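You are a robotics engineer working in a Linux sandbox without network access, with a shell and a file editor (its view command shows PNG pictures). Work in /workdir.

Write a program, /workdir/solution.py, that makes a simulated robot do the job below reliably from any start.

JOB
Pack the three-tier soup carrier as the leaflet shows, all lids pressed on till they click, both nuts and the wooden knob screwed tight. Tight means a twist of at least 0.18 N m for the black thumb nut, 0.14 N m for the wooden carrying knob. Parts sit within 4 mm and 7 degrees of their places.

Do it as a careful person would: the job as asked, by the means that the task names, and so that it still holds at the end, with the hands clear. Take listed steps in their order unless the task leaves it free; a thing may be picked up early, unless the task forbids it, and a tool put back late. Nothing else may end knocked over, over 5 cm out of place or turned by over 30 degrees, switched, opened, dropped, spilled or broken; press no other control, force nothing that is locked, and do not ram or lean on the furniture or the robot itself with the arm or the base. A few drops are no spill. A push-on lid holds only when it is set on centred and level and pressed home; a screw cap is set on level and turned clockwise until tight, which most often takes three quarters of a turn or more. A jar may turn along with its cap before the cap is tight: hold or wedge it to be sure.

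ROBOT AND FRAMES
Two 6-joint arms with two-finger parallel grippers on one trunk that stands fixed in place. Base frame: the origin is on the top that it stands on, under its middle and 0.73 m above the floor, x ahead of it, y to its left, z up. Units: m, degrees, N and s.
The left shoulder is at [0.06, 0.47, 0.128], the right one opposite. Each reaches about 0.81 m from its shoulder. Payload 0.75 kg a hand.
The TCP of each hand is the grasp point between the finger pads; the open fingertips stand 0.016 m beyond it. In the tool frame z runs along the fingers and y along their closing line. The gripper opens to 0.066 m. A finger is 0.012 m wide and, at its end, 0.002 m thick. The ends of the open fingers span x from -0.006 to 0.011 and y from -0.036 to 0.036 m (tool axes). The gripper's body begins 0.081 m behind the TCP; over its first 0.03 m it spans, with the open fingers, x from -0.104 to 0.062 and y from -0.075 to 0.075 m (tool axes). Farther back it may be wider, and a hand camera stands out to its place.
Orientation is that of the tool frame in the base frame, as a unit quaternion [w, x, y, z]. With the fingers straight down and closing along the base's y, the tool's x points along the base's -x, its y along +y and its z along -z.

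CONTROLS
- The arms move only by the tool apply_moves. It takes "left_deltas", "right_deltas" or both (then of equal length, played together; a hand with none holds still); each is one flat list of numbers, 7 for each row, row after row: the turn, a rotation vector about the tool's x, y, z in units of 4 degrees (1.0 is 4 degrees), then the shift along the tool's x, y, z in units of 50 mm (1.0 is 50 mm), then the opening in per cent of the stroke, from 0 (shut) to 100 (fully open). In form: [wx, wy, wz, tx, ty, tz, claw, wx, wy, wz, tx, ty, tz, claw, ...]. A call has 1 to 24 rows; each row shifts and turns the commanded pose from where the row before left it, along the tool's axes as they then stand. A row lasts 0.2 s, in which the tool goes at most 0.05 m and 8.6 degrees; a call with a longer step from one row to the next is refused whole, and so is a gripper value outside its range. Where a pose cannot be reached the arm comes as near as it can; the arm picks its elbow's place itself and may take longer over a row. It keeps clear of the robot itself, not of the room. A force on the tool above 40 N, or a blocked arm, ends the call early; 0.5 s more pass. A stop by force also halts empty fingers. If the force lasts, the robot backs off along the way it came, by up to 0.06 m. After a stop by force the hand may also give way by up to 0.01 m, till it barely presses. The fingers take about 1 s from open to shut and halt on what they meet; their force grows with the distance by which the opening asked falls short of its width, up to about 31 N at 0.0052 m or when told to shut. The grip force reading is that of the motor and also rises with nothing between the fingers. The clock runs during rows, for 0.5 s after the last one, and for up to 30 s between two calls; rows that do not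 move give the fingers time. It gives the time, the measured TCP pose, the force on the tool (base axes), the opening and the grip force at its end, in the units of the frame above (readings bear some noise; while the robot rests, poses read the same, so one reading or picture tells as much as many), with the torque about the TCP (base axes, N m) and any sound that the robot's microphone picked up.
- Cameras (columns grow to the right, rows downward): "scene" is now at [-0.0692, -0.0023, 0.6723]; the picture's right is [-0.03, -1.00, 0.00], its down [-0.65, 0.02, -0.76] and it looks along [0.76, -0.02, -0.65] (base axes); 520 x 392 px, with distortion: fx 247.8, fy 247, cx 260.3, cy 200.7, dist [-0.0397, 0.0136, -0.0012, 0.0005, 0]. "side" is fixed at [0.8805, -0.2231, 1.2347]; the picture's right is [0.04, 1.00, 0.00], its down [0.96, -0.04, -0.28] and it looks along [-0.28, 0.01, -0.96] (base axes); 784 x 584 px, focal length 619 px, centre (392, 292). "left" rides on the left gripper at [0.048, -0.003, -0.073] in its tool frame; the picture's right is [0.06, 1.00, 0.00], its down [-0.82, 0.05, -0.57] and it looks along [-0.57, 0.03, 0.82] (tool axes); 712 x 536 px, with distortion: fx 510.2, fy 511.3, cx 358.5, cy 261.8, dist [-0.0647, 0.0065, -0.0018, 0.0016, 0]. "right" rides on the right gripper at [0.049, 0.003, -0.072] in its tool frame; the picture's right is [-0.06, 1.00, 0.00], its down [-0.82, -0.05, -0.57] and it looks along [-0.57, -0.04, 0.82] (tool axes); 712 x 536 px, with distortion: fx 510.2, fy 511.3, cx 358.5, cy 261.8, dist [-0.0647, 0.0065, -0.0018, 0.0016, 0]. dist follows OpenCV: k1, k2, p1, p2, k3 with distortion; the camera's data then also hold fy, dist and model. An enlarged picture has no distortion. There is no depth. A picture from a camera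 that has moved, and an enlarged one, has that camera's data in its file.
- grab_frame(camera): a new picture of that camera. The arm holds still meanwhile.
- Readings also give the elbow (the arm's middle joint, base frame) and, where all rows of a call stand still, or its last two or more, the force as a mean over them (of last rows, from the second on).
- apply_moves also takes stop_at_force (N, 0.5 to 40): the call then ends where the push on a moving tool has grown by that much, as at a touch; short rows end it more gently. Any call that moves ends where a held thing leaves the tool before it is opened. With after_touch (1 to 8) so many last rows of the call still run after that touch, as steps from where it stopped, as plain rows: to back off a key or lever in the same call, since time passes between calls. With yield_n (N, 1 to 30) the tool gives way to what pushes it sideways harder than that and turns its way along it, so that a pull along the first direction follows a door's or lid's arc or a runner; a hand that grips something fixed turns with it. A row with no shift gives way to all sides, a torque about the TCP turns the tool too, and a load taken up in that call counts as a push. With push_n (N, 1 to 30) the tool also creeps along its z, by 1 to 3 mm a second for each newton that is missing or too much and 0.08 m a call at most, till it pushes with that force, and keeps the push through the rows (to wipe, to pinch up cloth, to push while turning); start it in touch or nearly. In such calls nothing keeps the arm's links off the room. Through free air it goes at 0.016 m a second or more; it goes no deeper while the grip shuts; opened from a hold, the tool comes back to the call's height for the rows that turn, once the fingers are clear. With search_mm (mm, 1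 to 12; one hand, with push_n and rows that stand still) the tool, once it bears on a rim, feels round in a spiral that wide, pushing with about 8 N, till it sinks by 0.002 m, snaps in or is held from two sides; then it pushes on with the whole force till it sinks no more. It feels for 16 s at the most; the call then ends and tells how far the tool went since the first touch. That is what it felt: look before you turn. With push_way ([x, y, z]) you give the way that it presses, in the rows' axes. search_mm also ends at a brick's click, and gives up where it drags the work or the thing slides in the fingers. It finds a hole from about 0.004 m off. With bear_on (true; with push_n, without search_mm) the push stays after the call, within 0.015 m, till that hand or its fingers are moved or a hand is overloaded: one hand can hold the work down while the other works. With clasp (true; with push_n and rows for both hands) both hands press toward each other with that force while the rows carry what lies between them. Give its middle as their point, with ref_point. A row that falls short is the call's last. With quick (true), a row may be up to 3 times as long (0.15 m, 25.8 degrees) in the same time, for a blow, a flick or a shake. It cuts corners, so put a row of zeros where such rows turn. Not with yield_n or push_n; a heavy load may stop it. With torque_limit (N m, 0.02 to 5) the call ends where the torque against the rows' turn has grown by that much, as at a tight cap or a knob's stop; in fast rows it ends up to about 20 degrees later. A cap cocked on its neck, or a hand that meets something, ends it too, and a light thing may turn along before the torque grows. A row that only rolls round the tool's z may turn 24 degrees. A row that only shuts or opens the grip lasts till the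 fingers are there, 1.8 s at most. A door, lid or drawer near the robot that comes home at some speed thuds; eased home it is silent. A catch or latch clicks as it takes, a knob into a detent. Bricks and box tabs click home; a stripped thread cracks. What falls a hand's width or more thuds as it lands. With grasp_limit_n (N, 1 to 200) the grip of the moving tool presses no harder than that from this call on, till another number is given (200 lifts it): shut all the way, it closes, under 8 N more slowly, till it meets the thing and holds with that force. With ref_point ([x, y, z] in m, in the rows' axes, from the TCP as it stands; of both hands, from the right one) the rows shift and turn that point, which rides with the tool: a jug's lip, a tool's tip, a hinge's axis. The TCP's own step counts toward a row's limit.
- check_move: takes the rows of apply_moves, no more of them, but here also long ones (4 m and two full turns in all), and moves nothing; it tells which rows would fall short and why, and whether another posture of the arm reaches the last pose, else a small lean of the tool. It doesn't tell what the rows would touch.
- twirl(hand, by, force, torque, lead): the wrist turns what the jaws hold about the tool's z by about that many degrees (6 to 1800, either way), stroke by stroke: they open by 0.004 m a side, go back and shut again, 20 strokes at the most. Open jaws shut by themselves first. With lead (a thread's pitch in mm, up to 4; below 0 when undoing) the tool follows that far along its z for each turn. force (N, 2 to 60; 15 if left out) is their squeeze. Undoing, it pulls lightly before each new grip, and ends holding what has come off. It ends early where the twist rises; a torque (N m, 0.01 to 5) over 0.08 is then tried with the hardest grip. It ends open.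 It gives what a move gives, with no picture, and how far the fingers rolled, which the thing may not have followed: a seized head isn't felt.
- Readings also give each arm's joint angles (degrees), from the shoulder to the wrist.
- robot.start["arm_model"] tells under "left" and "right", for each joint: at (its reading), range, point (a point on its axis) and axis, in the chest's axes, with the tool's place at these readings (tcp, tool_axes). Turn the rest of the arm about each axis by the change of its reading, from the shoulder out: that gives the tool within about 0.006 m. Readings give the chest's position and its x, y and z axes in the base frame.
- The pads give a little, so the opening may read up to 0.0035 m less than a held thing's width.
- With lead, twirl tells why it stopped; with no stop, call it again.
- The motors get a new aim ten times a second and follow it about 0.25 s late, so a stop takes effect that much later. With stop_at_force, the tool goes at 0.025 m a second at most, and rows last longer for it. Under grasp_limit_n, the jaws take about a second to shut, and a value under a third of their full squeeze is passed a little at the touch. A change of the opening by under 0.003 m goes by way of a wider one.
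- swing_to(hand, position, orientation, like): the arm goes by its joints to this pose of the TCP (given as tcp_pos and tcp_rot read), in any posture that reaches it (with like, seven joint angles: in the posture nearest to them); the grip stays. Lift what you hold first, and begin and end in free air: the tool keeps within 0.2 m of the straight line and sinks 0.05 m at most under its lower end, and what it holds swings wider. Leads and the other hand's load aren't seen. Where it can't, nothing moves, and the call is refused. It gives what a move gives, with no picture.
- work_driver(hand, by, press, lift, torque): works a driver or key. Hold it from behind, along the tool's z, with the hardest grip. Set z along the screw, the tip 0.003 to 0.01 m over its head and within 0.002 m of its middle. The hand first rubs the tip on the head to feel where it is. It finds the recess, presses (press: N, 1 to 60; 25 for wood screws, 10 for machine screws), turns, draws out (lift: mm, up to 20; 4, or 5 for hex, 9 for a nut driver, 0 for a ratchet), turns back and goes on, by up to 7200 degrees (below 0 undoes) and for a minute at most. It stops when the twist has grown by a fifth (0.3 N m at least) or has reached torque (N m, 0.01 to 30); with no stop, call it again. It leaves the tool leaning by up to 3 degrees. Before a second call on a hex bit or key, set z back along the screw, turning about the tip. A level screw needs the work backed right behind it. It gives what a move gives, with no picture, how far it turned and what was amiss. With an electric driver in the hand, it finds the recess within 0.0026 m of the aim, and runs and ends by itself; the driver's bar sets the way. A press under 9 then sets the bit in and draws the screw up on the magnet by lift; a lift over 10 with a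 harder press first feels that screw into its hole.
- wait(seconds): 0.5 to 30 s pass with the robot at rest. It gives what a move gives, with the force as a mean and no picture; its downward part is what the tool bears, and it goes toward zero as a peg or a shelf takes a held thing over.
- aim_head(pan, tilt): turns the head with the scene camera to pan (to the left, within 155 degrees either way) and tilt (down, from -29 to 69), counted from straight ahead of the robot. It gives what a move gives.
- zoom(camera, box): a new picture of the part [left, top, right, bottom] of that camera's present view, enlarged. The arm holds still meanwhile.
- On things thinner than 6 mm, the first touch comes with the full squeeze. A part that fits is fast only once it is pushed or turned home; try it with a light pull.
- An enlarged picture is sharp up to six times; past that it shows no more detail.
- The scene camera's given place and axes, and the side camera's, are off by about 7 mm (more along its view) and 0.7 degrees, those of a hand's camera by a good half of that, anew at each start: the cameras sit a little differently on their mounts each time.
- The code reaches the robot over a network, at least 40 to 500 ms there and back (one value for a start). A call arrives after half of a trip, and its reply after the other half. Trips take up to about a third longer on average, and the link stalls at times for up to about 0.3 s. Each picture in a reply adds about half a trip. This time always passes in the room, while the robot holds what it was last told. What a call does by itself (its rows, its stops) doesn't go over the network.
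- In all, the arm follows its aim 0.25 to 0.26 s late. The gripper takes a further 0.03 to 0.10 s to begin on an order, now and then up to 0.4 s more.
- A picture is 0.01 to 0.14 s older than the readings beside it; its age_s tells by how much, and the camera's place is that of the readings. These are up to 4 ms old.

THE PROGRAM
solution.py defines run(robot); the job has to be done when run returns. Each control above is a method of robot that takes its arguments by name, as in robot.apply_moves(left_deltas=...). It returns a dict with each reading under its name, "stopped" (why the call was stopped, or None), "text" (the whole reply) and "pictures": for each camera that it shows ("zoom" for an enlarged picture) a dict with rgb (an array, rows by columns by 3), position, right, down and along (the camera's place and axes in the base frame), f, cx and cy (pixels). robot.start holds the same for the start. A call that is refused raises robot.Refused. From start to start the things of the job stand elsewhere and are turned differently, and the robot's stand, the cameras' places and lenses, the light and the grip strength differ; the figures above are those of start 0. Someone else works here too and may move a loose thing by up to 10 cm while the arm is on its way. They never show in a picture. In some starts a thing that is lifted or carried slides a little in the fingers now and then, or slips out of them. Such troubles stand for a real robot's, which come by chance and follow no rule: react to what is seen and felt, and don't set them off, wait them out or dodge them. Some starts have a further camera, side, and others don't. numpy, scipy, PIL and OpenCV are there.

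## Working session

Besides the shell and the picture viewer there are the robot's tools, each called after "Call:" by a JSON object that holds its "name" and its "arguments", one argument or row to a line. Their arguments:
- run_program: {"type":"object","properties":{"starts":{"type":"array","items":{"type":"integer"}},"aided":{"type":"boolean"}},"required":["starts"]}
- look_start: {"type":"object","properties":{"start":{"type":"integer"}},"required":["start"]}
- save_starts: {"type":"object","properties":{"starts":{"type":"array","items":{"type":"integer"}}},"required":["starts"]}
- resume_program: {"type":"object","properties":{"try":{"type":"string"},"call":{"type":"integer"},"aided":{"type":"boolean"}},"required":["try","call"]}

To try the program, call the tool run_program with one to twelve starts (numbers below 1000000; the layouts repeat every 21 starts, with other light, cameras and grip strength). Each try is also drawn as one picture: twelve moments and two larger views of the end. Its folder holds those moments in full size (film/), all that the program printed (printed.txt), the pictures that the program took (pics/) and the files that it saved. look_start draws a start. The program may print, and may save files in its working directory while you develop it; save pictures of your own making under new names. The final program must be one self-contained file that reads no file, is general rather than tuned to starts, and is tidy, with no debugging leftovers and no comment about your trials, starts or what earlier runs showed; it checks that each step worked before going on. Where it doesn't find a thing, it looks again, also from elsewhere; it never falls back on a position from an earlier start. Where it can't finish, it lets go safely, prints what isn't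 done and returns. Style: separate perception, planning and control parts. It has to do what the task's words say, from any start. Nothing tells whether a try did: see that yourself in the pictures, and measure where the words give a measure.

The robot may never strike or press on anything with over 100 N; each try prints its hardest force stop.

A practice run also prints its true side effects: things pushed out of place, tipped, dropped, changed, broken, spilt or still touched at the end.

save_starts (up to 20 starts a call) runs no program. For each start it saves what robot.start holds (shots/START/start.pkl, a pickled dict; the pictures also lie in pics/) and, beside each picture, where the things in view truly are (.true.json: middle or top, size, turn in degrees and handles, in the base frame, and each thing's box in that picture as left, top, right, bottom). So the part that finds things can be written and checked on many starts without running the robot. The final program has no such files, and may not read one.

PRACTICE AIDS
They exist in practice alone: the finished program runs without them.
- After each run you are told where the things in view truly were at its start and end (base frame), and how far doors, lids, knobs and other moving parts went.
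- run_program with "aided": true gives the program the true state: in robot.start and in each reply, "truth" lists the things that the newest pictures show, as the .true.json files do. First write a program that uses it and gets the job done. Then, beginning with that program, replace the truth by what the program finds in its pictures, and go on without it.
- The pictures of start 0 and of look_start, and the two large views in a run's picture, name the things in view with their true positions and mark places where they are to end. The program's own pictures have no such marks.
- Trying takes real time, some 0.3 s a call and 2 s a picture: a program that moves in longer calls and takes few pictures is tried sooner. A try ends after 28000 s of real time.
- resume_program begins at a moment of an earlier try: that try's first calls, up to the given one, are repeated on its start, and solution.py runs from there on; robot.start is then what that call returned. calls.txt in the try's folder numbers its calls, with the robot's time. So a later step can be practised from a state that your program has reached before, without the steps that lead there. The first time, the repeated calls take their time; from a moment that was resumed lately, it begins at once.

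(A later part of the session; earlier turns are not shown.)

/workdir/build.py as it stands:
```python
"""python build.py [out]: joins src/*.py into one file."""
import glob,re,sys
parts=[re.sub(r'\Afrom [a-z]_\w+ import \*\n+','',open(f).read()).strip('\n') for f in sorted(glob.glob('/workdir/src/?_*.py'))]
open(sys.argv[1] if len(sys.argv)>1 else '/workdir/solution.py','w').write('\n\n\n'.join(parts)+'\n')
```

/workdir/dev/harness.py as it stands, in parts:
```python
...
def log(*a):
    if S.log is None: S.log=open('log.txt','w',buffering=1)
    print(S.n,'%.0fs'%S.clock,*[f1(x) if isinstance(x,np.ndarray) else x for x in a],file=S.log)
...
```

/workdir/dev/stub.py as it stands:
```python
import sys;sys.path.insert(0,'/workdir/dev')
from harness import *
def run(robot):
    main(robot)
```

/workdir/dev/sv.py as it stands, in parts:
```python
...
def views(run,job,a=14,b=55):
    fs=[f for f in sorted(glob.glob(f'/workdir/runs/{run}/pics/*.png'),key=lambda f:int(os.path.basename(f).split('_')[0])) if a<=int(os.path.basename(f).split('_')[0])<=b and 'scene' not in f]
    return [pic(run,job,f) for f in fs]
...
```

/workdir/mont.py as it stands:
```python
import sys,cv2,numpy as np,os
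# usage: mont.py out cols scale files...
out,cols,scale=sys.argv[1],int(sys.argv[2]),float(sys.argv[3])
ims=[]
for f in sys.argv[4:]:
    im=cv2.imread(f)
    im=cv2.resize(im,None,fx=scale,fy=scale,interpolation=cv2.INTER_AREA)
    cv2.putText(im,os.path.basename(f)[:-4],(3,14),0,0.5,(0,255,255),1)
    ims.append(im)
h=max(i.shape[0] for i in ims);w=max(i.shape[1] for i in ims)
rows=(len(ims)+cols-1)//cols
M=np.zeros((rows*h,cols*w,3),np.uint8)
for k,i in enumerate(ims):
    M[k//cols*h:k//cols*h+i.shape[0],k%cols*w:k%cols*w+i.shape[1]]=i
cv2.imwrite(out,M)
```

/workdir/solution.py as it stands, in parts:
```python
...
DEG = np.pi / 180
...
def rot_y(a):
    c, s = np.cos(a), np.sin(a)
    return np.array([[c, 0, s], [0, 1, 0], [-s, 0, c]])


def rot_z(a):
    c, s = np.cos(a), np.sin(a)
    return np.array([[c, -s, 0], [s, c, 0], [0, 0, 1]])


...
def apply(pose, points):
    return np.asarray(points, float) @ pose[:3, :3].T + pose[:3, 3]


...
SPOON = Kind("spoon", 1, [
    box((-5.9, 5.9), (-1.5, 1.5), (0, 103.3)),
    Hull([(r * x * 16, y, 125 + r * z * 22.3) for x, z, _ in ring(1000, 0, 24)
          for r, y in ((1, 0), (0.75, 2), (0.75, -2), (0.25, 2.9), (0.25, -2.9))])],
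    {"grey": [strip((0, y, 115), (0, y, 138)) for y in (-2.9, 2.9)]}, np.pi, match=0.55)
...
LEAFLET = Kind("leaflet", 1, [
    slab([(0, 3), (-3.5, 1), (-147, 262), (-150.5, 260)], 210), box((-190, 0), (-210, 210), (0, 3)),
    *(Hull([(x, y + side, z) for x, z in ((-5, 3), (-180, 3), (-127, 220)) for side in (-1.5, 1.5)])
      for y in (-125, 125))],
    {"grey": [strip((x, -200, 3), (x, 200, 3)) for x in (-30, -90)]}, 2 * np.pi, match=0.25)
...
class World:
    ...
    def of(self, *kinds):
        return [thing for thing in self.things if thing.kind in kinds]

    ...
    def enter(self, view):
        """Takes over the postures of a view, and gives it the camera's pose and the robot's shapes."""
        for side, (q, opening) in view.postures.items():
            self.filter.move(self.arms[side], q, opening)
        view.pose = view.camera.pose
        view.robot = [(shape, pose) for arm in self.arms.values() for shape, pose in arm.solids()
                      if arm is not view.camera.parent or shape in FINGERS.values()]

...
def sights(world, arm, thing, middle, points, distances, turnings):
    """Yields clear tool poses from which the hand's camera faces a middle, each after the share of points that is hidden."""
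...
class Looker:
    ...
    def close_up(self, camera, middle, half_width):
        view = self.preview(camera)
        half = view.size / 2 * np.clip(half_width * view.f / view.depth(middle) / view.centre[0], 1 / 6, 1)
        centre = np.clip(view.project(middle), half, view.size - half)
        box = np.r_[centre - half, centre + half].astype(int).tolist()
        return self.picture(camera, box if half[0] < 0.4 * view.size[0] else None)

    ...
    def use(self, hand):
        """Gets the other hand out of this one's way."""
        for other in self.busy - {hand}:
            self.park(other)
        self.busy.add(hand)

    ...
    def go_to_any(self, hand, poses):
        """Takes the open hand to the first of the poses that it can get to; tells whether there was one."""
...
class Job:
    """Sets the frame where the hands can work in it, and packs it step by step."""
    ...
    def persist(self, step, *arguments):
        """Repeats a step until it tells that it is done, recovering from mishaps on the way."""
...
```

```bash
cd /workdir; cat src/l_job.py; cat src/f_world.py
```

```text
from k_skills import *

# =============================================================================
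# The job
# =============================================================================

TRIES = 12


class Job:
    """Sets the frame where the hands can work in it, and packs it step by step."""

    def __init__(self, robot):
        self.worker = Worker(robot)
        self.world = self.worker.world
        self.frame = self.world.of(FRAME)[0]
        self.plan, self.seats = None, []

    def report(self, news):
        print(f"{self.worker.driver.reading['clock']:.0f} s: {news}")

    def persist(self, step, *arguments):
        """Repeats a step until it tells that it is done, recovering from mishaps on the way."""
        trouble = None
        for _ in range(TRIES):
            try:
                if trouble:
                    self.worker.recover()
                    trouble = None
                if step(*arguments):
                    return
            except Unable as mishap:
                trouble = mishap
                self.report(mishap)
        raise trouble or Unable("it does not come right")

    def set_aside(self, thing, *further):
        """Moves a thing to a rest that is clear of the frame's way and station, and of any further points."""
        move = plan_move(self.world, thing, self.plan.finishes[thing.kind], [*self.plan.reserved, *further])
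        hand = self.worker.take(move)
        self.worker.put_down(hand, plan_leave(self.world, move))
        self.plan.late = [other for other in self.plan.late if other is not thing]
        return True

    def make_room_at(self, thing):
        if other := hindrance(self.world, thing):
            self.set_aside(other, *(thing.middle + ring(radius, 0, 30) for radius in (40, 80, 120)))

    def move_frame(self):
        for thing in self.world.of(*SMALL_KINDS):
            if thing.found and self.plan.in_the_way(thing):
                self.persist(self.set_aside, thing)
        self.worker.carry(self.frame, self.plan.station)
        self.frame.seated = True
        return True

    def choose_part(self, kind):
        """A loose part of a kind, if possible one that is easy to take."""
        if not loose(self.world, kind):
            self.worker.looker.seek(next(thing for thing in self.world.of(kind) if not thing.found))
        things = loose(self.world, kind)
        return next((thing for thing in things[:-1] if first_stop(self.world, thing).costs.min() < 5), things[-1])

    def bring(self, seat):
        """Makes one move of a part toward its seat."""
        thing = seat.part = seat.part if seat.part and seat.part.found else self.choose_part(seat.kind)
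        self.make_room_at(thing)
        move = plan_move(self.world, thing, last_stop(rooms_without(self.world, thing), seat))
        drop = move.goal[2, 3] - seat.pose[2, 3]
        hand = self.worker.take(move)
        end = plan_leave(self.world, move)
        if move.last:
            seat.turned, seat.stops = 0.0, []
            self.worker.insert(hand, end, seat, drop)
        else:
            self.worker.put_down(hand, end)

    def fill(self, seat, clicks):
        """Does the next thing that a seat needs; tells whether it needs no more."""
        there = seat.part and seat.part.found and norm((seat.part.pose - seat.pose)[:3, 3]) < 0.015
        if there and seat.part.parent is not seat.base:
            self.world.filter.attach(seat.part, seat.base)
        clicked = there and seat.kind in (POT_LID, STEEL_LID) and self.worker.driver.clicks > clicks
        if clicked or not seat.proud and seat.holds_part():
            return True
        if not seat.holds_part(seat.proud) and not (there and seat.part.home is not None):
            seat.retakes += bool(there)
            self.bring(seat)
        elif seat.kind in (NUT, KNOB):
            return self.worker.screw(seat)
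        else:
            self.worker.press(seat)
        return False

    def find_things(self):
        """Surveys the table, and looks once more for what is missing. Parts can still be sought when their turn comes."""
        self.worker.looker.survey()
        for thing in self.world.of(*PART_KINDS):
            if not thing.found:
                with contextlib.suppress(Unable):
                    self.worker.looker.seek(thing)
                break
        if not self.frame.found:
            raise Unable("the frame is nowhere to be seen")
        return True

    def set_up(self):
        """Brings the frame to where the hands can work in it, and the parts that it would shut in to where they are free."""
        self.plan = plan_station(self.world)
        for thing in self.plan.early:
            self.persist(self.set_aside, thing)
        self.persist(self.move_frame)
        for thing in self.plan.late:
            self.persist(self.set_aside, thing)

    def complete(self, seat):
        self.persist(self.fill, seat, self.worker.driver.clicks)
        self.world.note_seated(seat.part, seat.relative)
        self.seats.append(seat)
        self.report(f"{seat.kind.name} {'fastened' if seat.proud else 'in place'}")

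    def run(self):
        self.persist(self.find_things)
        self.set_up()
        for seat in leaflet_seats(self.frame):
            self.complete(seat)

    def undone(self):
        """Names the parts that are not yet fitted and fastened."""
        done = collections.Counter([FRAME, *(seat.kind for seat in self.seats)])
        return [f"{kind.name} ({kind.count - done[kind]})" for kind in PART_KINDS if done[kind] < kind.count]


def run(robot):
    job = Job(robot)
    try:
        job.run()
    except Exception as mishap:
        print(f"Stopped: {mishap}. Not yet fitted and fastened: {', '.join(job.undone())}.")
    else:
        print("The carrier is packed: the lids have clicked, and the nuts and the knob are tight.")
    job.worker.stand_clear()
from e_belief import *

# =============================================================================
# Perception: finding and following the things
# =============================================================================

TABLE_LOW, TABLE_HIGH = np.array([0.12, -0.6]), np.array([0.78, 0.6])
SEARCH_CELL = 0.11
ROUGHNESS = {BOARD: 1.5, LEAFLET: 3.0, SPOON: 0.4, HELD_SPOON: 1.5, HOLDER: 0.5, ROLL: 0.3, KNOB: 0.25}
SECOND_THOUGHTS = sigmas(2.5, 2.5, 2, 2)
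# A hand's camera sees what that hand holds always from the same side, and so with the same error in depth.
HELD_DEPTH_NOISE = 4 * MM
TABLE_SPOTS = grid(TABLE_LOW, TABLE_HIGH, SEARCH_CELL)


def fit_noise(view, kind, pose):
    """The covariance of the errors that every fit has, however many edges it uses."""
    middle = apply(pose, kind.shape.middle)
    way = middle - view.eye
    blur = ROUGHNESS.get(kind, 0.12) * MM + 0.2 * norm(way) / view.f
    lean = blur / kind.shape.radius
    noise = np.diag(np.repeat([blur, lean], 3) ** 2)
    noise[:3, :3] += np.outer(way, way) * (1.5 * lean) ** 2
    if kind is SPOON_HANDLE:
        # A thin strip shows little of how far off its ends are, and of how it is twisted.
        vague = np.array([[*way / 50, 0, 0, 0], [0, 0, 0, *np.cross(way, pose[:3, 2]) / 5], [0, 0, 0, *pose[:3, 2] / 4]])
        noise += vague.T @ vague
    to_origin = lever(pose[:3, 3] - middle)
    return to_origin @ noise @ to_origin.T


def best_supported(hints):
    """Sorts hints, each a score, a middle, axes and a view, by their own score and those of hints nearby in other views."""
    scores, middles, _, views = map(np.array, zip(*hints))
    support = scores ** 2
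    for number, near in enumerate(cKDTree(middles).query_ball_point(middles, 0.009)):
        support[number] += sum({views[other]: scores[other] ** 2 for other in sorted(near, key=scores.item)}.values())
    return [hints[number] for number in np.argsort(-support)]


class World:
    """All things, arms and cameras, with one filter over their errors."""

    def __init__(self, arms, cameras):
        self.arms, self.cameras = arms, cameras
        self.things = [Thing(kind) for kind in (BOARD, LEAFLET, RESTS, HELD_SPOON, *PART_KINDS) for _ in range(kind.count)]
        self.filter = Filter([*arms.values(), *cameras.values(), *self.things])

    def of(self, *kinds):
        return [thing for thing in self.things if thing.kind in kinds]

    def known(self):
        return [thing for thing in self.things if thing.found]

    def solids(self, but=None):
        return [(thing.kind.shape, thing.pose) for thing in self.known() if thing is not but and thing.kind is not BOARD]

    def off_board(self, spots):
        """How far spots lie outside the nearer board; below 0 is inside."""
        overs = [np.abs((spots - board.pose[:2, 3]) @ board.pose[:2, :2]) - BOARD_HALF for board in self.of(BOARD) if board.found]
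        gaps = [norm(np.maximum(over, 0)) + np.minimum(over.max(-1), 0) for over in overs]
        return np.min([np.ones(spots.shape[:-1]), *gaps], 0)

    def shelves(self, kind):
        """The middles of the levels in and on the carrier at which a thing of a kind may lie."""
        tops = [thing for thing in self.of(*SHELVES) if thing.seated and thing.found][-1:]
        middles = [apply(top.pose, UP * height * MM) for top in tops for height in SHELVES[top.kind]]
        return middles if kind in SMALL_KINDS else middles[-1:]

    def in_carrier(self, kind, middle):
        return any(norm((middle - shelf)[:2]) < 0.055 and middle[2] > shelf[2] for shelf in self.shelves(kind))

    def rests(self, kind, spot, axes):
        """The poses in which a thing with these axes may have come to rest near a spot."""
        gap = self.off_board(spot[:2])
        out = np.r_[self.off_board(spot[:2] + 1e-6 * np.eye(2)) - gap, 0] / 1e-6
        foot = max(kind.foot, 0.012)
        if kind in (BOARD, LEAFLET):
            ways = [(0, np.zeros(3))]
        elif self.in_carrier(kind, spot):
            ways = [(shelf[2], np.zeros(3)) for shelf in self.shelves(kind)]
        else:
            ways = [(height, np.zeros(3)) for height, fits in ((BOARD_TOP, gap < 0.008), (0, gap > foot - 0.012)) if fits]
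            if -0.008 < gap < foot + 0.012:
                ways += [(BOARD_TOP / span, np.cross(UP, out) * np.arcsin(BOARD_TOP / (span * foot)))
                         for span in (1.1, 1.4, 1.9)]
        if kind is YOKE:
            ways += [(BOARD_TOP + 0.008, axes[:, 1] * lean * DEG) for lean in (0, 5, -5)]
        return [make_pose([*spot[:2], height], rotation(lean)) @ kind.resting_on(np.zeros(3), axes) for height, lean in ways]

    def stands_flat(self, kind, pose):
        level = BOARD_TOP * (pose[2, 3] > BOARD_TOP / 2)
        return kind is not SPOON and abs(pose[2, 3] - level) < 2.5 * MM and tilt_of(pose) < 2.5 * MM / kind.radius

    def place(self, thing, pose, view):
        """Starts afresh with a thing that a view shows at a pose."""
        if self.stands_flat(thing.kind, pose):
            level = BOARD_TOP * (pose[2, 3] > BOARD_TOP / 2)
            pose = make_pose(view.at_height(view.project(pose[:3, 3]), level), rot_z(yaw_of(pose)))
            spread = sigmas(60, 0.2, 0.15, 5)
        else:
            spread = sigmas(60, 3, 0.15 / thing.kind.shape.radius, 8)
        thing.relative, thing.parent = pose, None
        self.filter.forget(thing, spread)
        across = np.linalg.svd([thing.middle - view.eye])[2][1:] @ lever(thing.middle - thing.pose[:3, 3])[:3]
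        self.filter.measure(across @ self.filter.between(thing, view.camera), np.zeros(2), np.full(2, 2 * MM))

    def note_seated(self, thing, relative):
        """A part in its seat is level with what it rests on, and at a known height over that."""
        thing.seated = True
        if thing.kind not in (ROLL, SPOON):
            change = np.r_[relative[2, 3] - thing.relative[2, 3], np.cross(thing.relative[:3, 2], UP)[:2]]
            self.filter.measure(np.eye(self.filter.size)[thing.slots][2:5], change, sigmas(0, 0.5, 0.2, 0)[2:5])
        thing.home = thing.relative

    def enter(self, view):
        """Takes over the postures of a view, and gives it the camera's pose and the robot's shapes."""
        for side, (q, opening) in view.postures.items():
            self.filter.move(self.arms[side], q, opening)
        view.pose = view.camera.pose
        view.robot = [(shape, pose) for arm in self.arms.values() for shape, pose in arm.solids()
                      if arm is not view.camera.parent or shape in FINGERS.values()]

    def shown_share(self, view, thing, detail=None):
        """The share of a thing, or of a detail of it, that lies in a view and is not hidden by others."""
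        others = in_the_way(view, self.solids(but=thing), thing.middle, thing.kind.shape.radius)
        return view.visible(apply(thing.pose, (detail or thing.kind).surface[::5]), others).mean()

    def guise(self, view, thing):
        """What a view shows of a thing: the thing as it now looks, a detail, or None."""
        share = self.shown_share(view, thing)
        details = (detail for detail in DETAILS.get(thing.kind, ()) if share < 0.2 and self.shown_share(view, thing, detail) > 0.5
                   and 0.03 < view.depth(apply(thing.pose, detail.shape.middle)) < 0.2)
        return next(details, thing.guise or thing.kind if share > 0.06 else None)

    @contextlib.contextmanager
    def looking_back(self):
        """Puts the arms back to their present postures after work on earlier views."""
        present = [(arm, arm.q, arm.opening) for arm in self.arms.values()]
        yield
        for posture in present:
            self.filter.move(*posture)

    def learn(self, view, thing, sought):
        """Fits a thing to a view and takes in the result. A sought thing that fits badly is sought nearer and farther off."""
        self.enter(view)
        kind, others = self.guise(view, thing) or thing.kind, self.solids(but=thing)
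        slopes, grain = self.filter.between(thing, view.camera), FINEST_GRAIN * (1.7 if thing.kind is ROLL else 1)
        prior = slopes @ self.filter.covariance @ slopes.T + fit_noise(view, kind, thing.pose)
        fit = Fit([view], kind, thing.pose, prior, others, grain)
        if sought and fit.seen > 0.3 and norm(fit.change[:3]) > 3 * MM:
            nearer = Fit([view], kind, thing.pose, prior / 16, others, grain)
            fit = nearer if nearer.good and nearer.quality > fit.quality + 0.08 else fit
        if sought and fit.seen > 0.45 and not fit.good:
            wider = prior + slopes[:, thing.slots] @ thing.leeway(SECOND_THOUGHTS) @ slopes[:, thing.slots].T
            second = Fit([view], kind, thing.pose, wider, others, grain)
            if second.good and second.seen > 0.4 and (second.quality > fit.quality + 0.15 or fit.surprise > 5):
                self.filter.loosen(thing, SECOND_THOUGHTS)
                fit, prior = second, wider
        if fit.passable if sought or kind in DETAILS.get(thing.kind, ()) else fit.good:
            if thing.parent and thing.parent is view.camera.parent:
                depth = np.r_[unit(thing.middle - view.eye) * HELD_DEPTH_NOISE, 0, 0, 0]
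                fit.weaken(prior, np.outer(depth, depth))
            self.filter.update(slopes, prior, fit.change, fit.information)
        return fit

    def observe(self, view, things, sought=None):
        """Learns from how the things look in a view, from the plainest to the sought one; returns the fit of each."""
        def plainness(thing):
            share = view.visible(apply(thing.pose, thing.kind.surface[::5]), []).mean()
            return (thing is not sought) * share ** 2 * thing.kind.shape.radius ** 0.3 / ROUGHNESS.get(thing.kind, 0.12)

        self.enter(view)
        fits = {thing: self.learn(view, thing, thing is sought) for thing in sorted(things, key=plainness, reverse=True)}
        self.enter(view)
        return fits

    def find_bearings(self, view):
        """Learns roughly where a hand's camera points."""
        self.enter(view)
        _, pose = align(view, [(thing.kind.shape, thing.pose) for thing in self.known()])
        board = self.of(BOARD)[0]
        spot = view.at_height(view.centre, 0)
        moved = difference(view.pose @ inverse(pose) @ make_pose(spot), make_pose(spot))
        seen = np.kron(np.eye(2), view.pose[:3, :3].T)[[0, 1, 5]]
        slopes = seen @ lever(spot - board.pose[:3, 3]) @ self.filter.between(board, view.camera)
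        self.filter.measure(slopes, seen @ moved, np.array([5 * MM, 5 * MM, 1.2 * DEG]))

    def glimpses(self, view, kind, spots, stances):
        """Yields a score, a middle and axes wherever the view hints at a thing near one of the spots or in the carrier."""
        grounds = [(*spot, BOARD_TOP / 2) for spot in spots[np.argsort(spots @ view.pose[:2, 2])]] + self.shelves(kind)
        for ground, axes in itertools.product(grounds, stances):
            pose = kind.resting_on(ground, axes)
            middle = apply(pose, kind.shape.middle)
            if view.shows(middle, -SEARCH_CELL / 2 * view.f / norm(middle - view.eye)):
                patch = view.whole(view.depth(middle) / view.f / max(kind.radius / 25, 1.2 * MM), self.known())
                reach = int(0.6 * SEARCH_CELL * patch.f / patch.depth(middle))
                scores = patch.sweep_colours(kind, pose, None, reach)
                if scores.max() > 0.4:
                    scores = scores * patch.sweep_edges(*patch.outline(kind.shape, pose, None, 4)[1:3], reach)
                    tops = (scores == cv2.dilate(scores, np.ones((15, 15)))) & (scores > max(0.6 * scores.max(), 0.05))
                    for row, column in np.argwhere(tops)[:6]:
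                        there = patch.at_height(patch.project(middle) + [column - reach, row - reach], middle[2])
                        if np.all((TABLE_LOW < there[:2]) & (there[:2] < TABLE_HIGH)) or kind is LEAFLET:
                            yield scores[row, column], there, axes

    def examine(self, views, kind, middle, stances):
        """Fits a thing that the first view shows at about middle; returns its match, from 0 to 1, and its pose."""
        things, first = self.solids(), views[0]
        points = apply(make_pose(middle - kind.shape.middle), kind.surface[::4])
        worth = {view: view.visible(points, in_the_way(view, things, middle, kind.shape.radius)).mean() for view in views[1:]}
        views = [first, *sorted((view for view in worth if worth[view] > 0.4), key=worth.get)[-4:]]
        lean = 0.12 / kind.shape.radius if len(views) > 1 else 0.7
        height, lean = (2.5 if len(views) > 1 else 0.3, lean) if kind in PART_KINDS else (0.3, 0.01)
        prior = np.diag(sigmas(3, height, lean, 8) ** 2)
        matches = [(0.0, None)]
        for axes in stances:
            for pose in self.rests(kind, middle, axes):
                there = apply(pose, kind.shape.middle)
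                pose = shifted(pose, first.at_height(first.project(middle), there[2]) - there)
                if kind.foot and kind.period:
                    pose = best_turn(first, kind, pose)
                fit = Fit(views, kind, pose, prior, things, 0.7 * MM)
                if fit.seen > 0.3:
                    likely = 1 if self.stands_flat(kind, pose) else 0.96
                    matches.append((likely * fit.quality * np.sqrt(fit.colour()) * min(fit.seen, 1) ** 0.25, fit.pose))
        return max(matches, key=rank)

    def examine_fully(self, views, kind, middle, axes):
        """Examines a thing with these axes, and a small one that matches only in part also as if it had toppled."""
        score, pose = self.examine(views, kind, middle, [axes])
        if kind not in SMALL_KINDS or len(views) == 1 or not 0.22 < score < 0.58:
            return score, pose
        toppled_score, toppled = self.examine(views, kind, apply(pose, kind.shape.middle), kind.stances(True))
        return max((score, pose), (0.91 * toppled_score, toppled), key=rank)

    def has_room(self, kind, middle):
        points = middle + grid([-0.6] * 3, [0.6] * 3, 0.4) * (kind.shape.high - kind.shape.middle).min()
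        points = np.vstack([points, middle + ring(kind.shape.high[:2].min() / MM / 2, 0, 8)])
        hollow = self.in_carrier(kind, middle)
        others = [(thing.kind.shape if hollow and thing.kind is not kind else thing.kind.bulk, thing.pose)
                  for thing in self.known() if thing.kind not in (BOARD, HOLDER, RESTS) or kind is BOARD]
        return all(shape.distance(apply(inverse(pose), points), 0.01) > 0 for shape, pose in others)

    def convinces(self, kind, score, pose):
        """Tells whether a match is good enough. In the carrier, things are shaded and partly hidden."""
        if not score or not self.has_room(kind, middle := apply(pose, kind.shape.middle)):
            return False
        return score > kind.match * (0.75 if self.in_carrier(kind, middle) else 1)

    def search(self, kind, views, spots, stances, jointly):
        """Seeks the missing things of a kind near the spots; returns those that it found.

        Hints are examined in all views jointly, or else in the one that gave them.
        """
        missing = [thing for thing in self.things if thing.name == kind.name and not thing.found]
        for view in views:
            self.enter(view)
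        hints = [(*hint, view) for view in views for hint in self.glimpses(view, kind, spots, stances)]
        tried, matches, found = [], [], []
        for _, middle, axes, view in best_supported(hints) if jointly and hints else sorted(hints, key=rank, reverse=True):
            repeats = sum(norm(middle - other) < 0.015 for other in tried)
            if len(tried) < 5 + 5 * jointly + 3 * len(missing) and repeats < 2 and self.has_room(kind, middle):
                tried.append(middle)
                others = [other for other in views if jointly and other is not view]
                matches.append((*self.examine_fully([view, *others], kind, middle, axes), view))
        for score, pose, view in sorted(matches, key=rank, reverse=True):
            if self.convinces(kind, score, pose) and len(found) < len(missing):
                found.append(missing[len(found)])
                self.enter(view)
                self.place(found[-1], pose, view)
        for view in views if jointly else ():
            self.observe(view, found)
        return found

    def sketch(self, overview, tiles):
        """Finds what the head's camera shows."""
        self.search(BOARD, [overview], TABLE_SPOTS, [rot_z(turn * DEG) for turn in (-4, 0, 4)], False)
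        self.search(LEAFLET, [overview], TABLE_SPOTS, [rot_z(turn * DEG) for turn in range(-18, 19, 3)], False)
        for tile in tiles:
            self.observe(tile, self.known())
        for kind in (HELD_SPOON if kind is SPOON else kind for kind in PART_KINDS):
            self.search(kind, tiles, TABLE_SPOTS, kind.stances(), False)

    def calibrate(self, views):
        """Learns the arms' errors from how their cameras see the things that plainly stand flat."""
        marks = [thing for thing in self.known() if self.stands_flat(thing.kind, thing.pose)]

        def wealth(view):
            self.enter(view)
            return view.visible(np.array([thing.middle for thing in marks]), []).sum()

        for view in sorted(views, key=lambda view: (view.camera.parent is None, wealth(view)), reverse=True):
            self.enter(view)
            if self.filter.doubt(view.camera, None)[3:].max() > 2 * DEG:
                self.find_bearings(view)
            self.observe(view, marks)
        self.refine(views, marks)

    def review(self, views):
        """Fits each part to all views at once, and gives up those that they do not bear out."""
        for view in views:
            self.enter(view)
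        for thing in (thing for thing in self.known() if thing.kind not in (BOARD, LEAFLET)):
            pose, middle, thing.relative = thing.pose, thing.middle, None
            first = max((view for view in views if not view.camera.parent),
                        key=lambda view: view.shows(apply(pose, thing.kind.surface)).mean())
            others = [view for view in views if view.camera.parent]
            score, fitted = self.examine_fully([first, *others], thing.kind, middle, rot_z(yaw_of(pose)))
            if score > thing.kind.match:
                self.place(thing, fitted, first)
        self.refine(views, self.known())

    def refine(self, views, things):
        """Goes through the views once more, from the present estimate."""
        self.filter.covariance *= 5
        for thing in things:
            flat = self.stands_flat(thing.kind, thing.pose)
            self.filter.forget(thing, sigmas(2, 0.2, 0.15, 2) if flat else sigmas(2, 2, 0.1 / thing.kind.shape.radius, 2))
        for view in views:
            self.observe(view, things)

    def complete(self, views, spots=TABLE_SPOTS):
        """Seeks all missing things in the views. The yoke's rests lie where it is first seen."""
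        with self.looking_back():
            for kind, toppled in itertools.product(PART_KINDS, (False, True)):
                if kind is SPOON and self.of(HELD_SPOON):
                    self.find_spoon(views)
                elif not all(thing.found for thing in self.of(kind)) and not (toppled and kind.radius > 0.03):
                    guise = SPOON_HEAD if kind is SPOON and toppled else kind
                    self.search(guise, views, spots, guise.stances(toppled), True)
        rests, yoke = self.of(RESTS, YOKE)
        if yoke.found and not rests.found:
            rests.relative = yoke.pose

    def find_carrier(self, view):
        """Seeks the packed frame where it was and around there; tells whether it was found."""
        def match():
            prior = np.diag(sigmas(1.5, 1, 0.3, 1.5) ** 2)
            fits = [Fit([view], part.kind, part.pose, prior, self.solids(but=part)) for part in parts]
            return sum(fit.quality * fit.seen for fit in fits) / max(sum(fit.seen for fit in fits), 0.35 * len(fits))

        self.enter(view)
        for thing in (thing for thing in self.known() if thing.home is not None):
            thing.relative = thing.home
        frame, *_ = parts = [thing for thing in self.of(*SHELVES, YOKE) if thing.seated]
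        before, score = frame.relative, match()
        for _ in range(3):
            frame.relative = best_stand(view, frame.pose, [(part.kind.shape, part.pose) for part in parts])
        if match() > max(score + 0.03, GOOD_FIT):
            self.filter.loosen(frame, sigmas(3, 0.01, 0.01, 3))
            return True
        frame.relative = before
        self.filter.loosen(frame, sigmas(1.5, 0.01, 0.01, 1.5))
        return score > GOOD_FIT

    def find_spoon(self, views):
        """Seeks the spoon and its holder as one thing, and then follows each on its own."""
        holder, spoon = self.of(HELD_SPOON, SPOON)
        if holder.found or self.search(HELD_SPOON, views, TABLE_SPOTS, HELD_SPOON.stances(), True):
            holder.kind, spoon.parent, spoon.relative = HOLDER, holder, np.eye(4)
            self.filter.forget(spoon, sigmas(1, 0.3, 2, 4))
            self.filter.attach(spoon, None)
            for view in views:
                self.observe(view, [spoon])
```

```bash
cd /workdir; cat > dev/spoonlook.py <<'E'
"""short try: enlarged pictures of the spoon from several sides"""
from harness import *
def run_(job):
    W=job.world;w=job.worker;L=w.looker
    job.persist(job.find_things)
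    sp=W.of(SPOON)[0];views=[]
    bowl=apply(sp.pose,[0,0,.11])
    for hand in w.hands.values():
        L.use(hand)
        for turn,lean in ((0,55),(45,55),(-45,55),(90,55),(-90,55),(90,40),(-90,40),(135,20),(-135,20),(180,0),(0,-20)):
            axes=rot_z(turn*DEG)@rot_y(np.pi-lean*DEG)
            poses=[p for h,p in sights(W,hand.arm,sp,bowl,bowl[None],(0.17,.22,.3,.38),[axes])]
            if L.go_to_any(hand,poses):
                v=L.close_up(W.cameras[hand.side],apply(sp.pose,[0,0,.085]),.1);W.enter(v);views.append((hand.side,turn,lean,v.rgb,v.pose,v.f,v.centre))
                cv2.imwrite(f'sp_{hand.side}_{turn}_{lean}.png',v.rgb[...,::-1]);log('pic',hand.side,turn,lean)
    pickle.dump((sp.pose,views),open('spv.pkl','wb'))
Job.run=run_
E
sed 's/from harness import/from spoonlook import/' dev/stub.py > solution.py; cat solution.py
```

```text
import sys;sys.path.insert(0,'/workdir/dev')
from spoonlook import *
def run(robot):
    main(robot)
```

Call:
{"name": "run_program", "arguments": {
  "starts": [0,13]
}}

```text
start 0: the program ran to its end; ended at 192 s after 70 calls; force stops 0; side effects: none; picture: runs/044_start0/film.png
truly, at the start (base frame, m): carrier frame middle [0.51, -0.05, 0.093], turned 90.0 degrees; blue tin middle [0.445, -0.41, 0.034], turned 90.0 degrees; green tin middle [0.63, -0.45, 0.034], turned -112.0 degrees; red soup tin middle [0.372, 0.348, 0.034], turned -65.0 degrees; mini roll middle [0.371, -0.11, 0.015], turned -133.0 degrees; mini roll middle [0.441, -0.202, 0.024], turned 17.0 degrees; mini roll middle [0.715, -0.258, 0.015], turned 21.0 degrees; mini roll middle [0.326, -0.276, 0.015], turned 127.0 degrees; chutney pot middle [0.582, -0.276, 0.024], turned -179.0 degrees; oil phial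 middle [0.667, 0.199, 0.028], turned 148.0 degrees; chutney pot middle [0.555, -0.204, 0.024], turned 90.0 degrees; oil phial middle [0.505, 0.239, 0.028], turned 171.0 degrees; carrier yoke middle [0.467, 0.143, 0.026], turned 180.0 degrees; carrier spoon middle [0.544, 0.217, 0.083], turned 90.0 degrees; chutney lid middle [0.664, -0.118, 0.008], turned 25.0 degrees; chutney lid middle [0.64, -0.203, 0.017], turned 90.0 degrees
truly, at the end (base frame, m): carrier frame middle [0.51, -0.05, 0.093], turned 90.0 degrees; blue tin middle [0.445, -0.41, 0.034], turned 90.0 degrees; green tin middle [0.63, -0.45, 0.034], turned -112.0 degrees; red soup tin middle [0.372, 0.348, 0.034], turned -65.0 degrees; mini roll middle [0.371, -0.11, 0.015], turned -133.0 degrees; mini roll middle [0.441, -0.202, 0.024], turned 17.0 degrees; mini roll middle [0.715, -0.258, 0.015], turned 21.0 degrees; mini roll middle [0.326, -0.276, 0.015], turned 127.0 degrees; chutney pot middle [0.582, -0.276, 0.024], turned -179.0 degrees; oil phial middle [0.667, 0.199, 0.028], turned 148.0 degrees; chutney pot middle [0.555, -0.204, 0.024], turned 90.0 degrees; oil phial middle [0.505, 0.239, 0.028], turned 171.0 degrees; carrier yoke middle [0.467, 0.143, 0.026], turned 180.0 degrees; carrier spoon middle [0.544, 0.217, 0.083], turned 90.0 degrees; chutney lid middle [0.664, -0.118, 0.008], turned 25.0 degrees; chutney lid middle [0.64, -0.203, 0.017], turned 90.0 degrees
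finished

start 13: the program ran to its end; ended at 197 s after 74 calls; force stops 0; side effects: none; picture: runs/044_start13/film.png
truly, at the start (base frame, m): carrier frame middle [0.411, -0.037, 0.093], turned -92.0 degrees; blue tin middle [0.36, -0.485, 0.034], turned -35.0 degrees; green tin middle [0.598, -0.481, 0.034], turned 170.0 degrees; red soup tin middle [0.327, 0.349, 0.034], turned -149.0 degrees; mini roll middle [0.273, -0.325, 0.015], turned 100.0 degrees; mini roll middle [0.382, -0.287, 0.024], turned -28.0 degrees; mini roll middle [0.597, -0.214, 0.024], turned 132.0 degrees; mini roll middle [0.498, -0.224, 0.024], turned 131.0 degrees; chutney pot middle [0.633, -0.07, 0.015], turned -80.0 degrees; oil phial middle [0.532, 0.196, 0.028], turned 19.0 degrees; chutney pot middle [0.625, -0.138, 0.015], turned -169.0 degrees; oil phial middle [0.246, 0.198, 0.019], turned 153.0 degrees; carrier yoke middle [0.466, 0.103, 0.026], turned 9.0 degrees; carrier spoon middle [0.491, 0.18, 0.083], turned 90.0 degrees; chutney lid middle [0.65, -0.363, 0.016], turned 0.0 degrees; chutney lid middle [0.557, -0.02, 0.008], turned 88.0 degrees
truly, at the end (base frame, m): carrier frame middle [0.411, -0.037, 0.093], turned -92.0 degrees; blue tin middle [0.36, -0.485, 0.034], turned -35.0 degrees; green tin middle [0.598, -0.481, 0.034], turned 170.0 degrees; red soup tin middle [0.327, 0.349, 0.034], turned -149.0 degrees; mini roll middle [0.273, -0.325, 0.015], turned 100.0 degrees; mini roll middle [0.382, -0.287, 0.024], turned -28.0 degrees; mini roll middle [0.597, -0.214, 0.024], turned 132.0 degrees; mini roll middle [0.498, -0.224, 0.024], turned 131.0 degrees; chutney pot middle [0.633, -0.07, 0.015], turned -80.0 degrees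; oil phial middle [0.532, 0.196, 0.028], turned 19.0 degrees; chutney pot middle [0.625, -0.138, 0.015], turned -169.0 degrees; oil phial middle [0.246, 0.198, 0.019], turned 153.0 degrees; carrier yoke middle [0.466, 0.103, 0.026], turned 9.0 degrees; carrier spoon middle [0.491, 0.18, 0.083], turned 90.0 degrees; chutney lid middle [0.65, -0.363, 0.016], turned 0.0 degrees; chutney lid middle [0.557, -0.02, 0.008], turned 88.0 degrees
finished
```

```bash
cd /workdir; python build.py; ls runs/044_start*/sp_*; python mont.py /tmp/m.png 3 0.7 runs/044_start13/sp_*.png
```

```text
runs/044_start0/sp_left_-45_55.png
runs/044_start0/sp_left_-90_40.png
runs/044_start0/sp_left_-90_55.png
runs/044_start0/sp_left_0_55.png
runs/044_start0/sp_right_45_55.png
runs/044_start13/sp_left_-45_55.png
runs/044_start13/sp_left_-90_40.png
runs/044_start13/sp_left_-90_55.png
runs/044_start13/sp_left_0_55.png
runs/044_start13/sp_right_45_55.png
runs/044_start13/sp_right_90_40.png
runs/044_start13/sp_right_90_55.png
```

View /tmp/m.png

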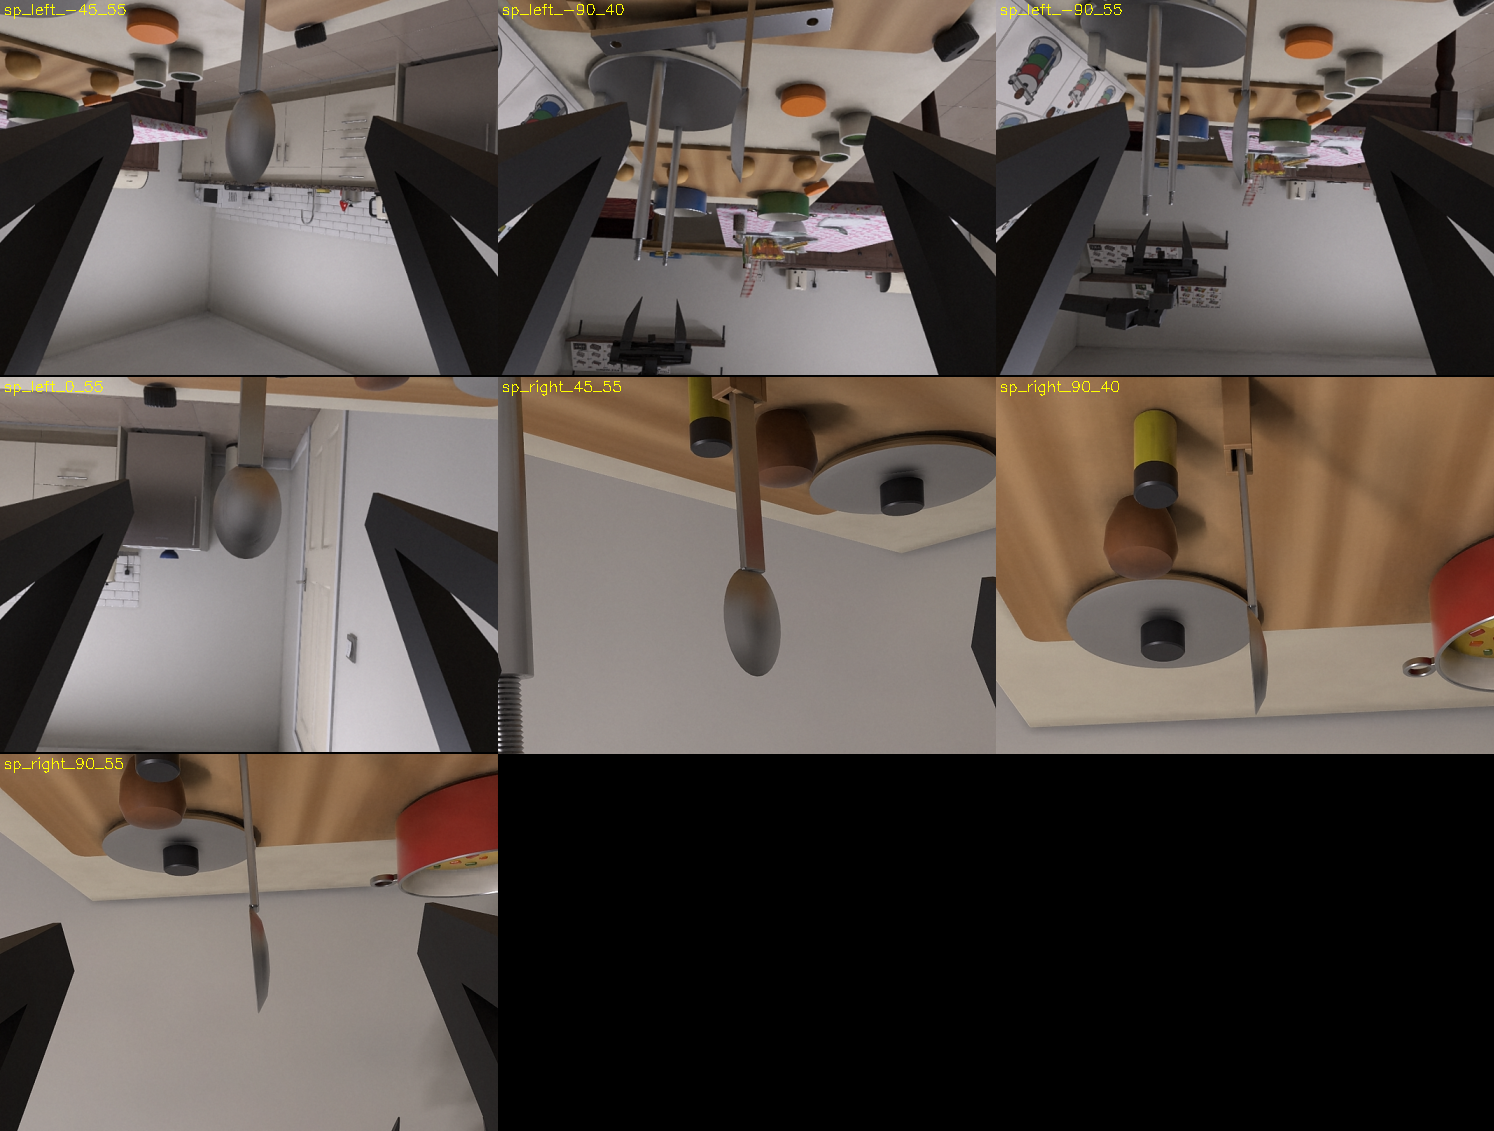

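```bash
cd /workdir; python - <<'E'
import cv2,numpy as np
a=cv2.imread('runs/044_start13/sp_right_90_55.png')[150:400,290:440]
b=cv2.imread('runs/044_start13/sp_right_90_40.png')[260:510,290:440]
c=cv2.imread('runs/044_start13/sp_left_0_55.png')[50:300,280:430]
d=cv2.imread('runs/044_start13/sp_left_-90_40.png')[50:300,270:420]
cv2.imwrite('/tmp/m.png',cv2.resize(np.hstack([a,b,c,d]),None,fx=2.5,fy=2.5,interpolation=cv2.INTER_CUBIC))
E
find . /tmp -iname '*leaf*' | head; ls pics v | head -30; ls runs | head -30
```

```text
pics:

v:
a.png
b.png
cal0.png
cal7.png
det0.png
det1.png
det10.png
det11.png
det13.png
det2.png
det3.png
det7.png
det8.png
det9.png
side0.png
side1.png
side2.png
002_start0
003_start0
004_start0
004_start7
005_start0
006_start0
007_start0
007_start7
009_start0
009_start1
009_start10
009_start11
009_start13
009_start2
009_start3
009_start7
009_start8
009_start9
010_start0
010_start3
010_start8
011_start3
011_start8
012_start8
013_start0
014_start0
014_start1
014_start10
014_start2
014_start3find: ‘/tmp/bash_tool_f188635c-c798-4d80-95b5-3fd36aa5cc44’: Permission denied
```

View /tmp/m.png

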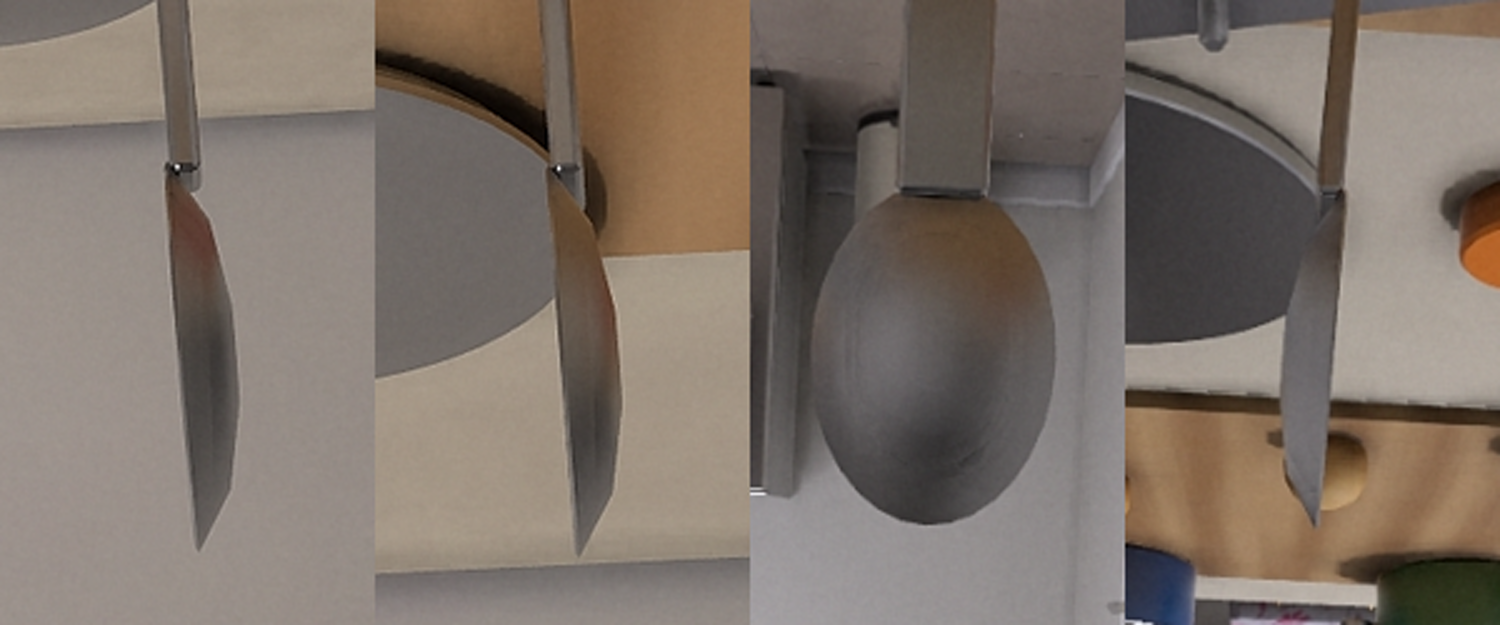

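```bash
cd /workdir; cat > dev/leaflook.py <<'E'
"""short try: enlarged pictures of the leaflet"""
from harness import *
def run_(job):
    W=job.world;w=job.worker;L=w.looker
    job.persist(job.find_things)
    lf=W.of(LEAFLET)[0]
    for hand,sg in ((w.hands['left'] if 'left' in w.hands else w.hands[W.arms['left']],1),):
        L.use(hand)
        spot=apply(lf.pose,[-.03,sg*.155,.05])
        for turn,lean in ((-120,10),(-150,0),(-180,0),(-180,-15),(-135,20),(-90,10)):
            axes=rot_z(sg*turn*DEG)@rot_y(np.pi-lean*DEG)
            poses=[p for h,p in sights(W,hand.arm,lf,spot,spot[None],(0.17,.22,.3,.38),[axes])]
            if L.go_to_any(hand,poses):
                v=L.close_up(W.cameras[hand.side],spot,.075)
                cv2.imwrite(f'lf_{hand.side}_{turn}_{lean}.png',v.rgb[::-1,::-1,::-1]);log('pic',hand.side,turn,lean)
Job.run=run_
E
sed 's/from harness import/from leaflook import/' dev/stub.py > solution.py
```

```text
(no output)
```

Call:
{"name": "run_program", "arguments": {
  "starts": [0]
}}

```text
start 0: the program ran to its end; ended at 171 s after 67 calls; force stops 0; side effects: none; picture: runs/045_start0/film.png
truly, at the start (base frame, m): carrier frame middle [0.51, -0.05, 0.093], turned 90.0 degrees; blue tin middle [0.445, -0.41, 0.034], turned 90.0 degrees; green tin middle [0.63, -0.45, 0.034], turned -112.0 degrees; red soup tin middle [0.372, 0.348, 0.034], turned -65.0 degrees; mini roll middle [0.371, -0.11, 0.015], turned -133.0 degrees; mini roll middle [0.441, -0.202, 0.024], turned 17.0 degrees; mini roll middle [0.715, -0.258, 0.015], turned 21.0 degrees; mini roll middle [0.326, -0.276, 0.015], turned 127.0 degrees; chutney pot middle [0.582, -0.276, 0.024], turned -179.0 degrees; oil phial middle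 [0.667, 0.199, 0.028], turned 148.0 degrees; chutney pot middle [0.555, -0.204, 0.024], turned 90.0 degrees; oil phial middle [0.505, 0.239, 0.028], turned 171.0 degrees; carrier yoke middle [0.467, 0.143, 0.026], turned 180.0 degrees; carrier spoon middle [0.544, 0.217, 0.083], turned 90.0 degrees; chutney lid middle [0.664, -0.118, 0.008], turned 25.0 degrees; chutney lid middle [0.64, -0.203, 0.017], turned 90.0 degrees
truly, at the end (base frame, m): carrier frame middle [0.51, -0.05, 0.093], turned 90.0 degrees; blue tin middle [0.445, -0.41, 0.034], turned 90.0 degrees; green tin middle [0.63, -0.45, 0.034], turned -112.0 degrees; red soup tin middle [0.372, 0.348, 0.034], turned -65.0 degrees; mini roll middle [0.371, -0.11, 0.015], turned -133.0 degrees; mini roll middle [0.441, -0.202, 0.024], turned 17.0 degrees; mini roll middle [0.715, -0.258, 0.015], turned 21.0 degrees; mini roll middle [0.326, -0.276, 0.015], turned 127.0 degrees; chutney pot middle [0.582, -0.276, 0.024], turned -179.0 degrees; oil phial middle [0.667, 0.199, 0.028], turned 148.0 degrees; chutney pot middle [0.555, -0.204, 0.024], turned 90.0 degrees; oil phial middle [0.505, 0.239, 0.028], turned 171.0 degrees; carrier yoke middle [0.467, 0.143, 0.026], turned 180.0 degrees; carrier spoon middle [0.544, 0.217, 0.083], turned 90.0 degrees; chutney lid middle [0.664, -0.118, 0.008], turned 25.0 degrees; chutney lid middle [0.64, -0.203, 0.017], turned 90.0 degrees
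finished
```

```bash
cd /workdir; python build.py; ls runs/045_start*/lf_*; python mont.py /tmp/m.png 2 1 $(ls runs/045_start0/lf_*.png | head -4)
```

```text
runs/045_start0/lf_left_-120_10.png
runs/045_start0/lf_left_-135_20.png
runs/045_start0/lf_left_-150_0.png
runs/045_start0/lf_left_-180_-15.png
runs/045_start0/lf_left_-180_0.png
runs/045_start0/lf_left_-90_10.png
```

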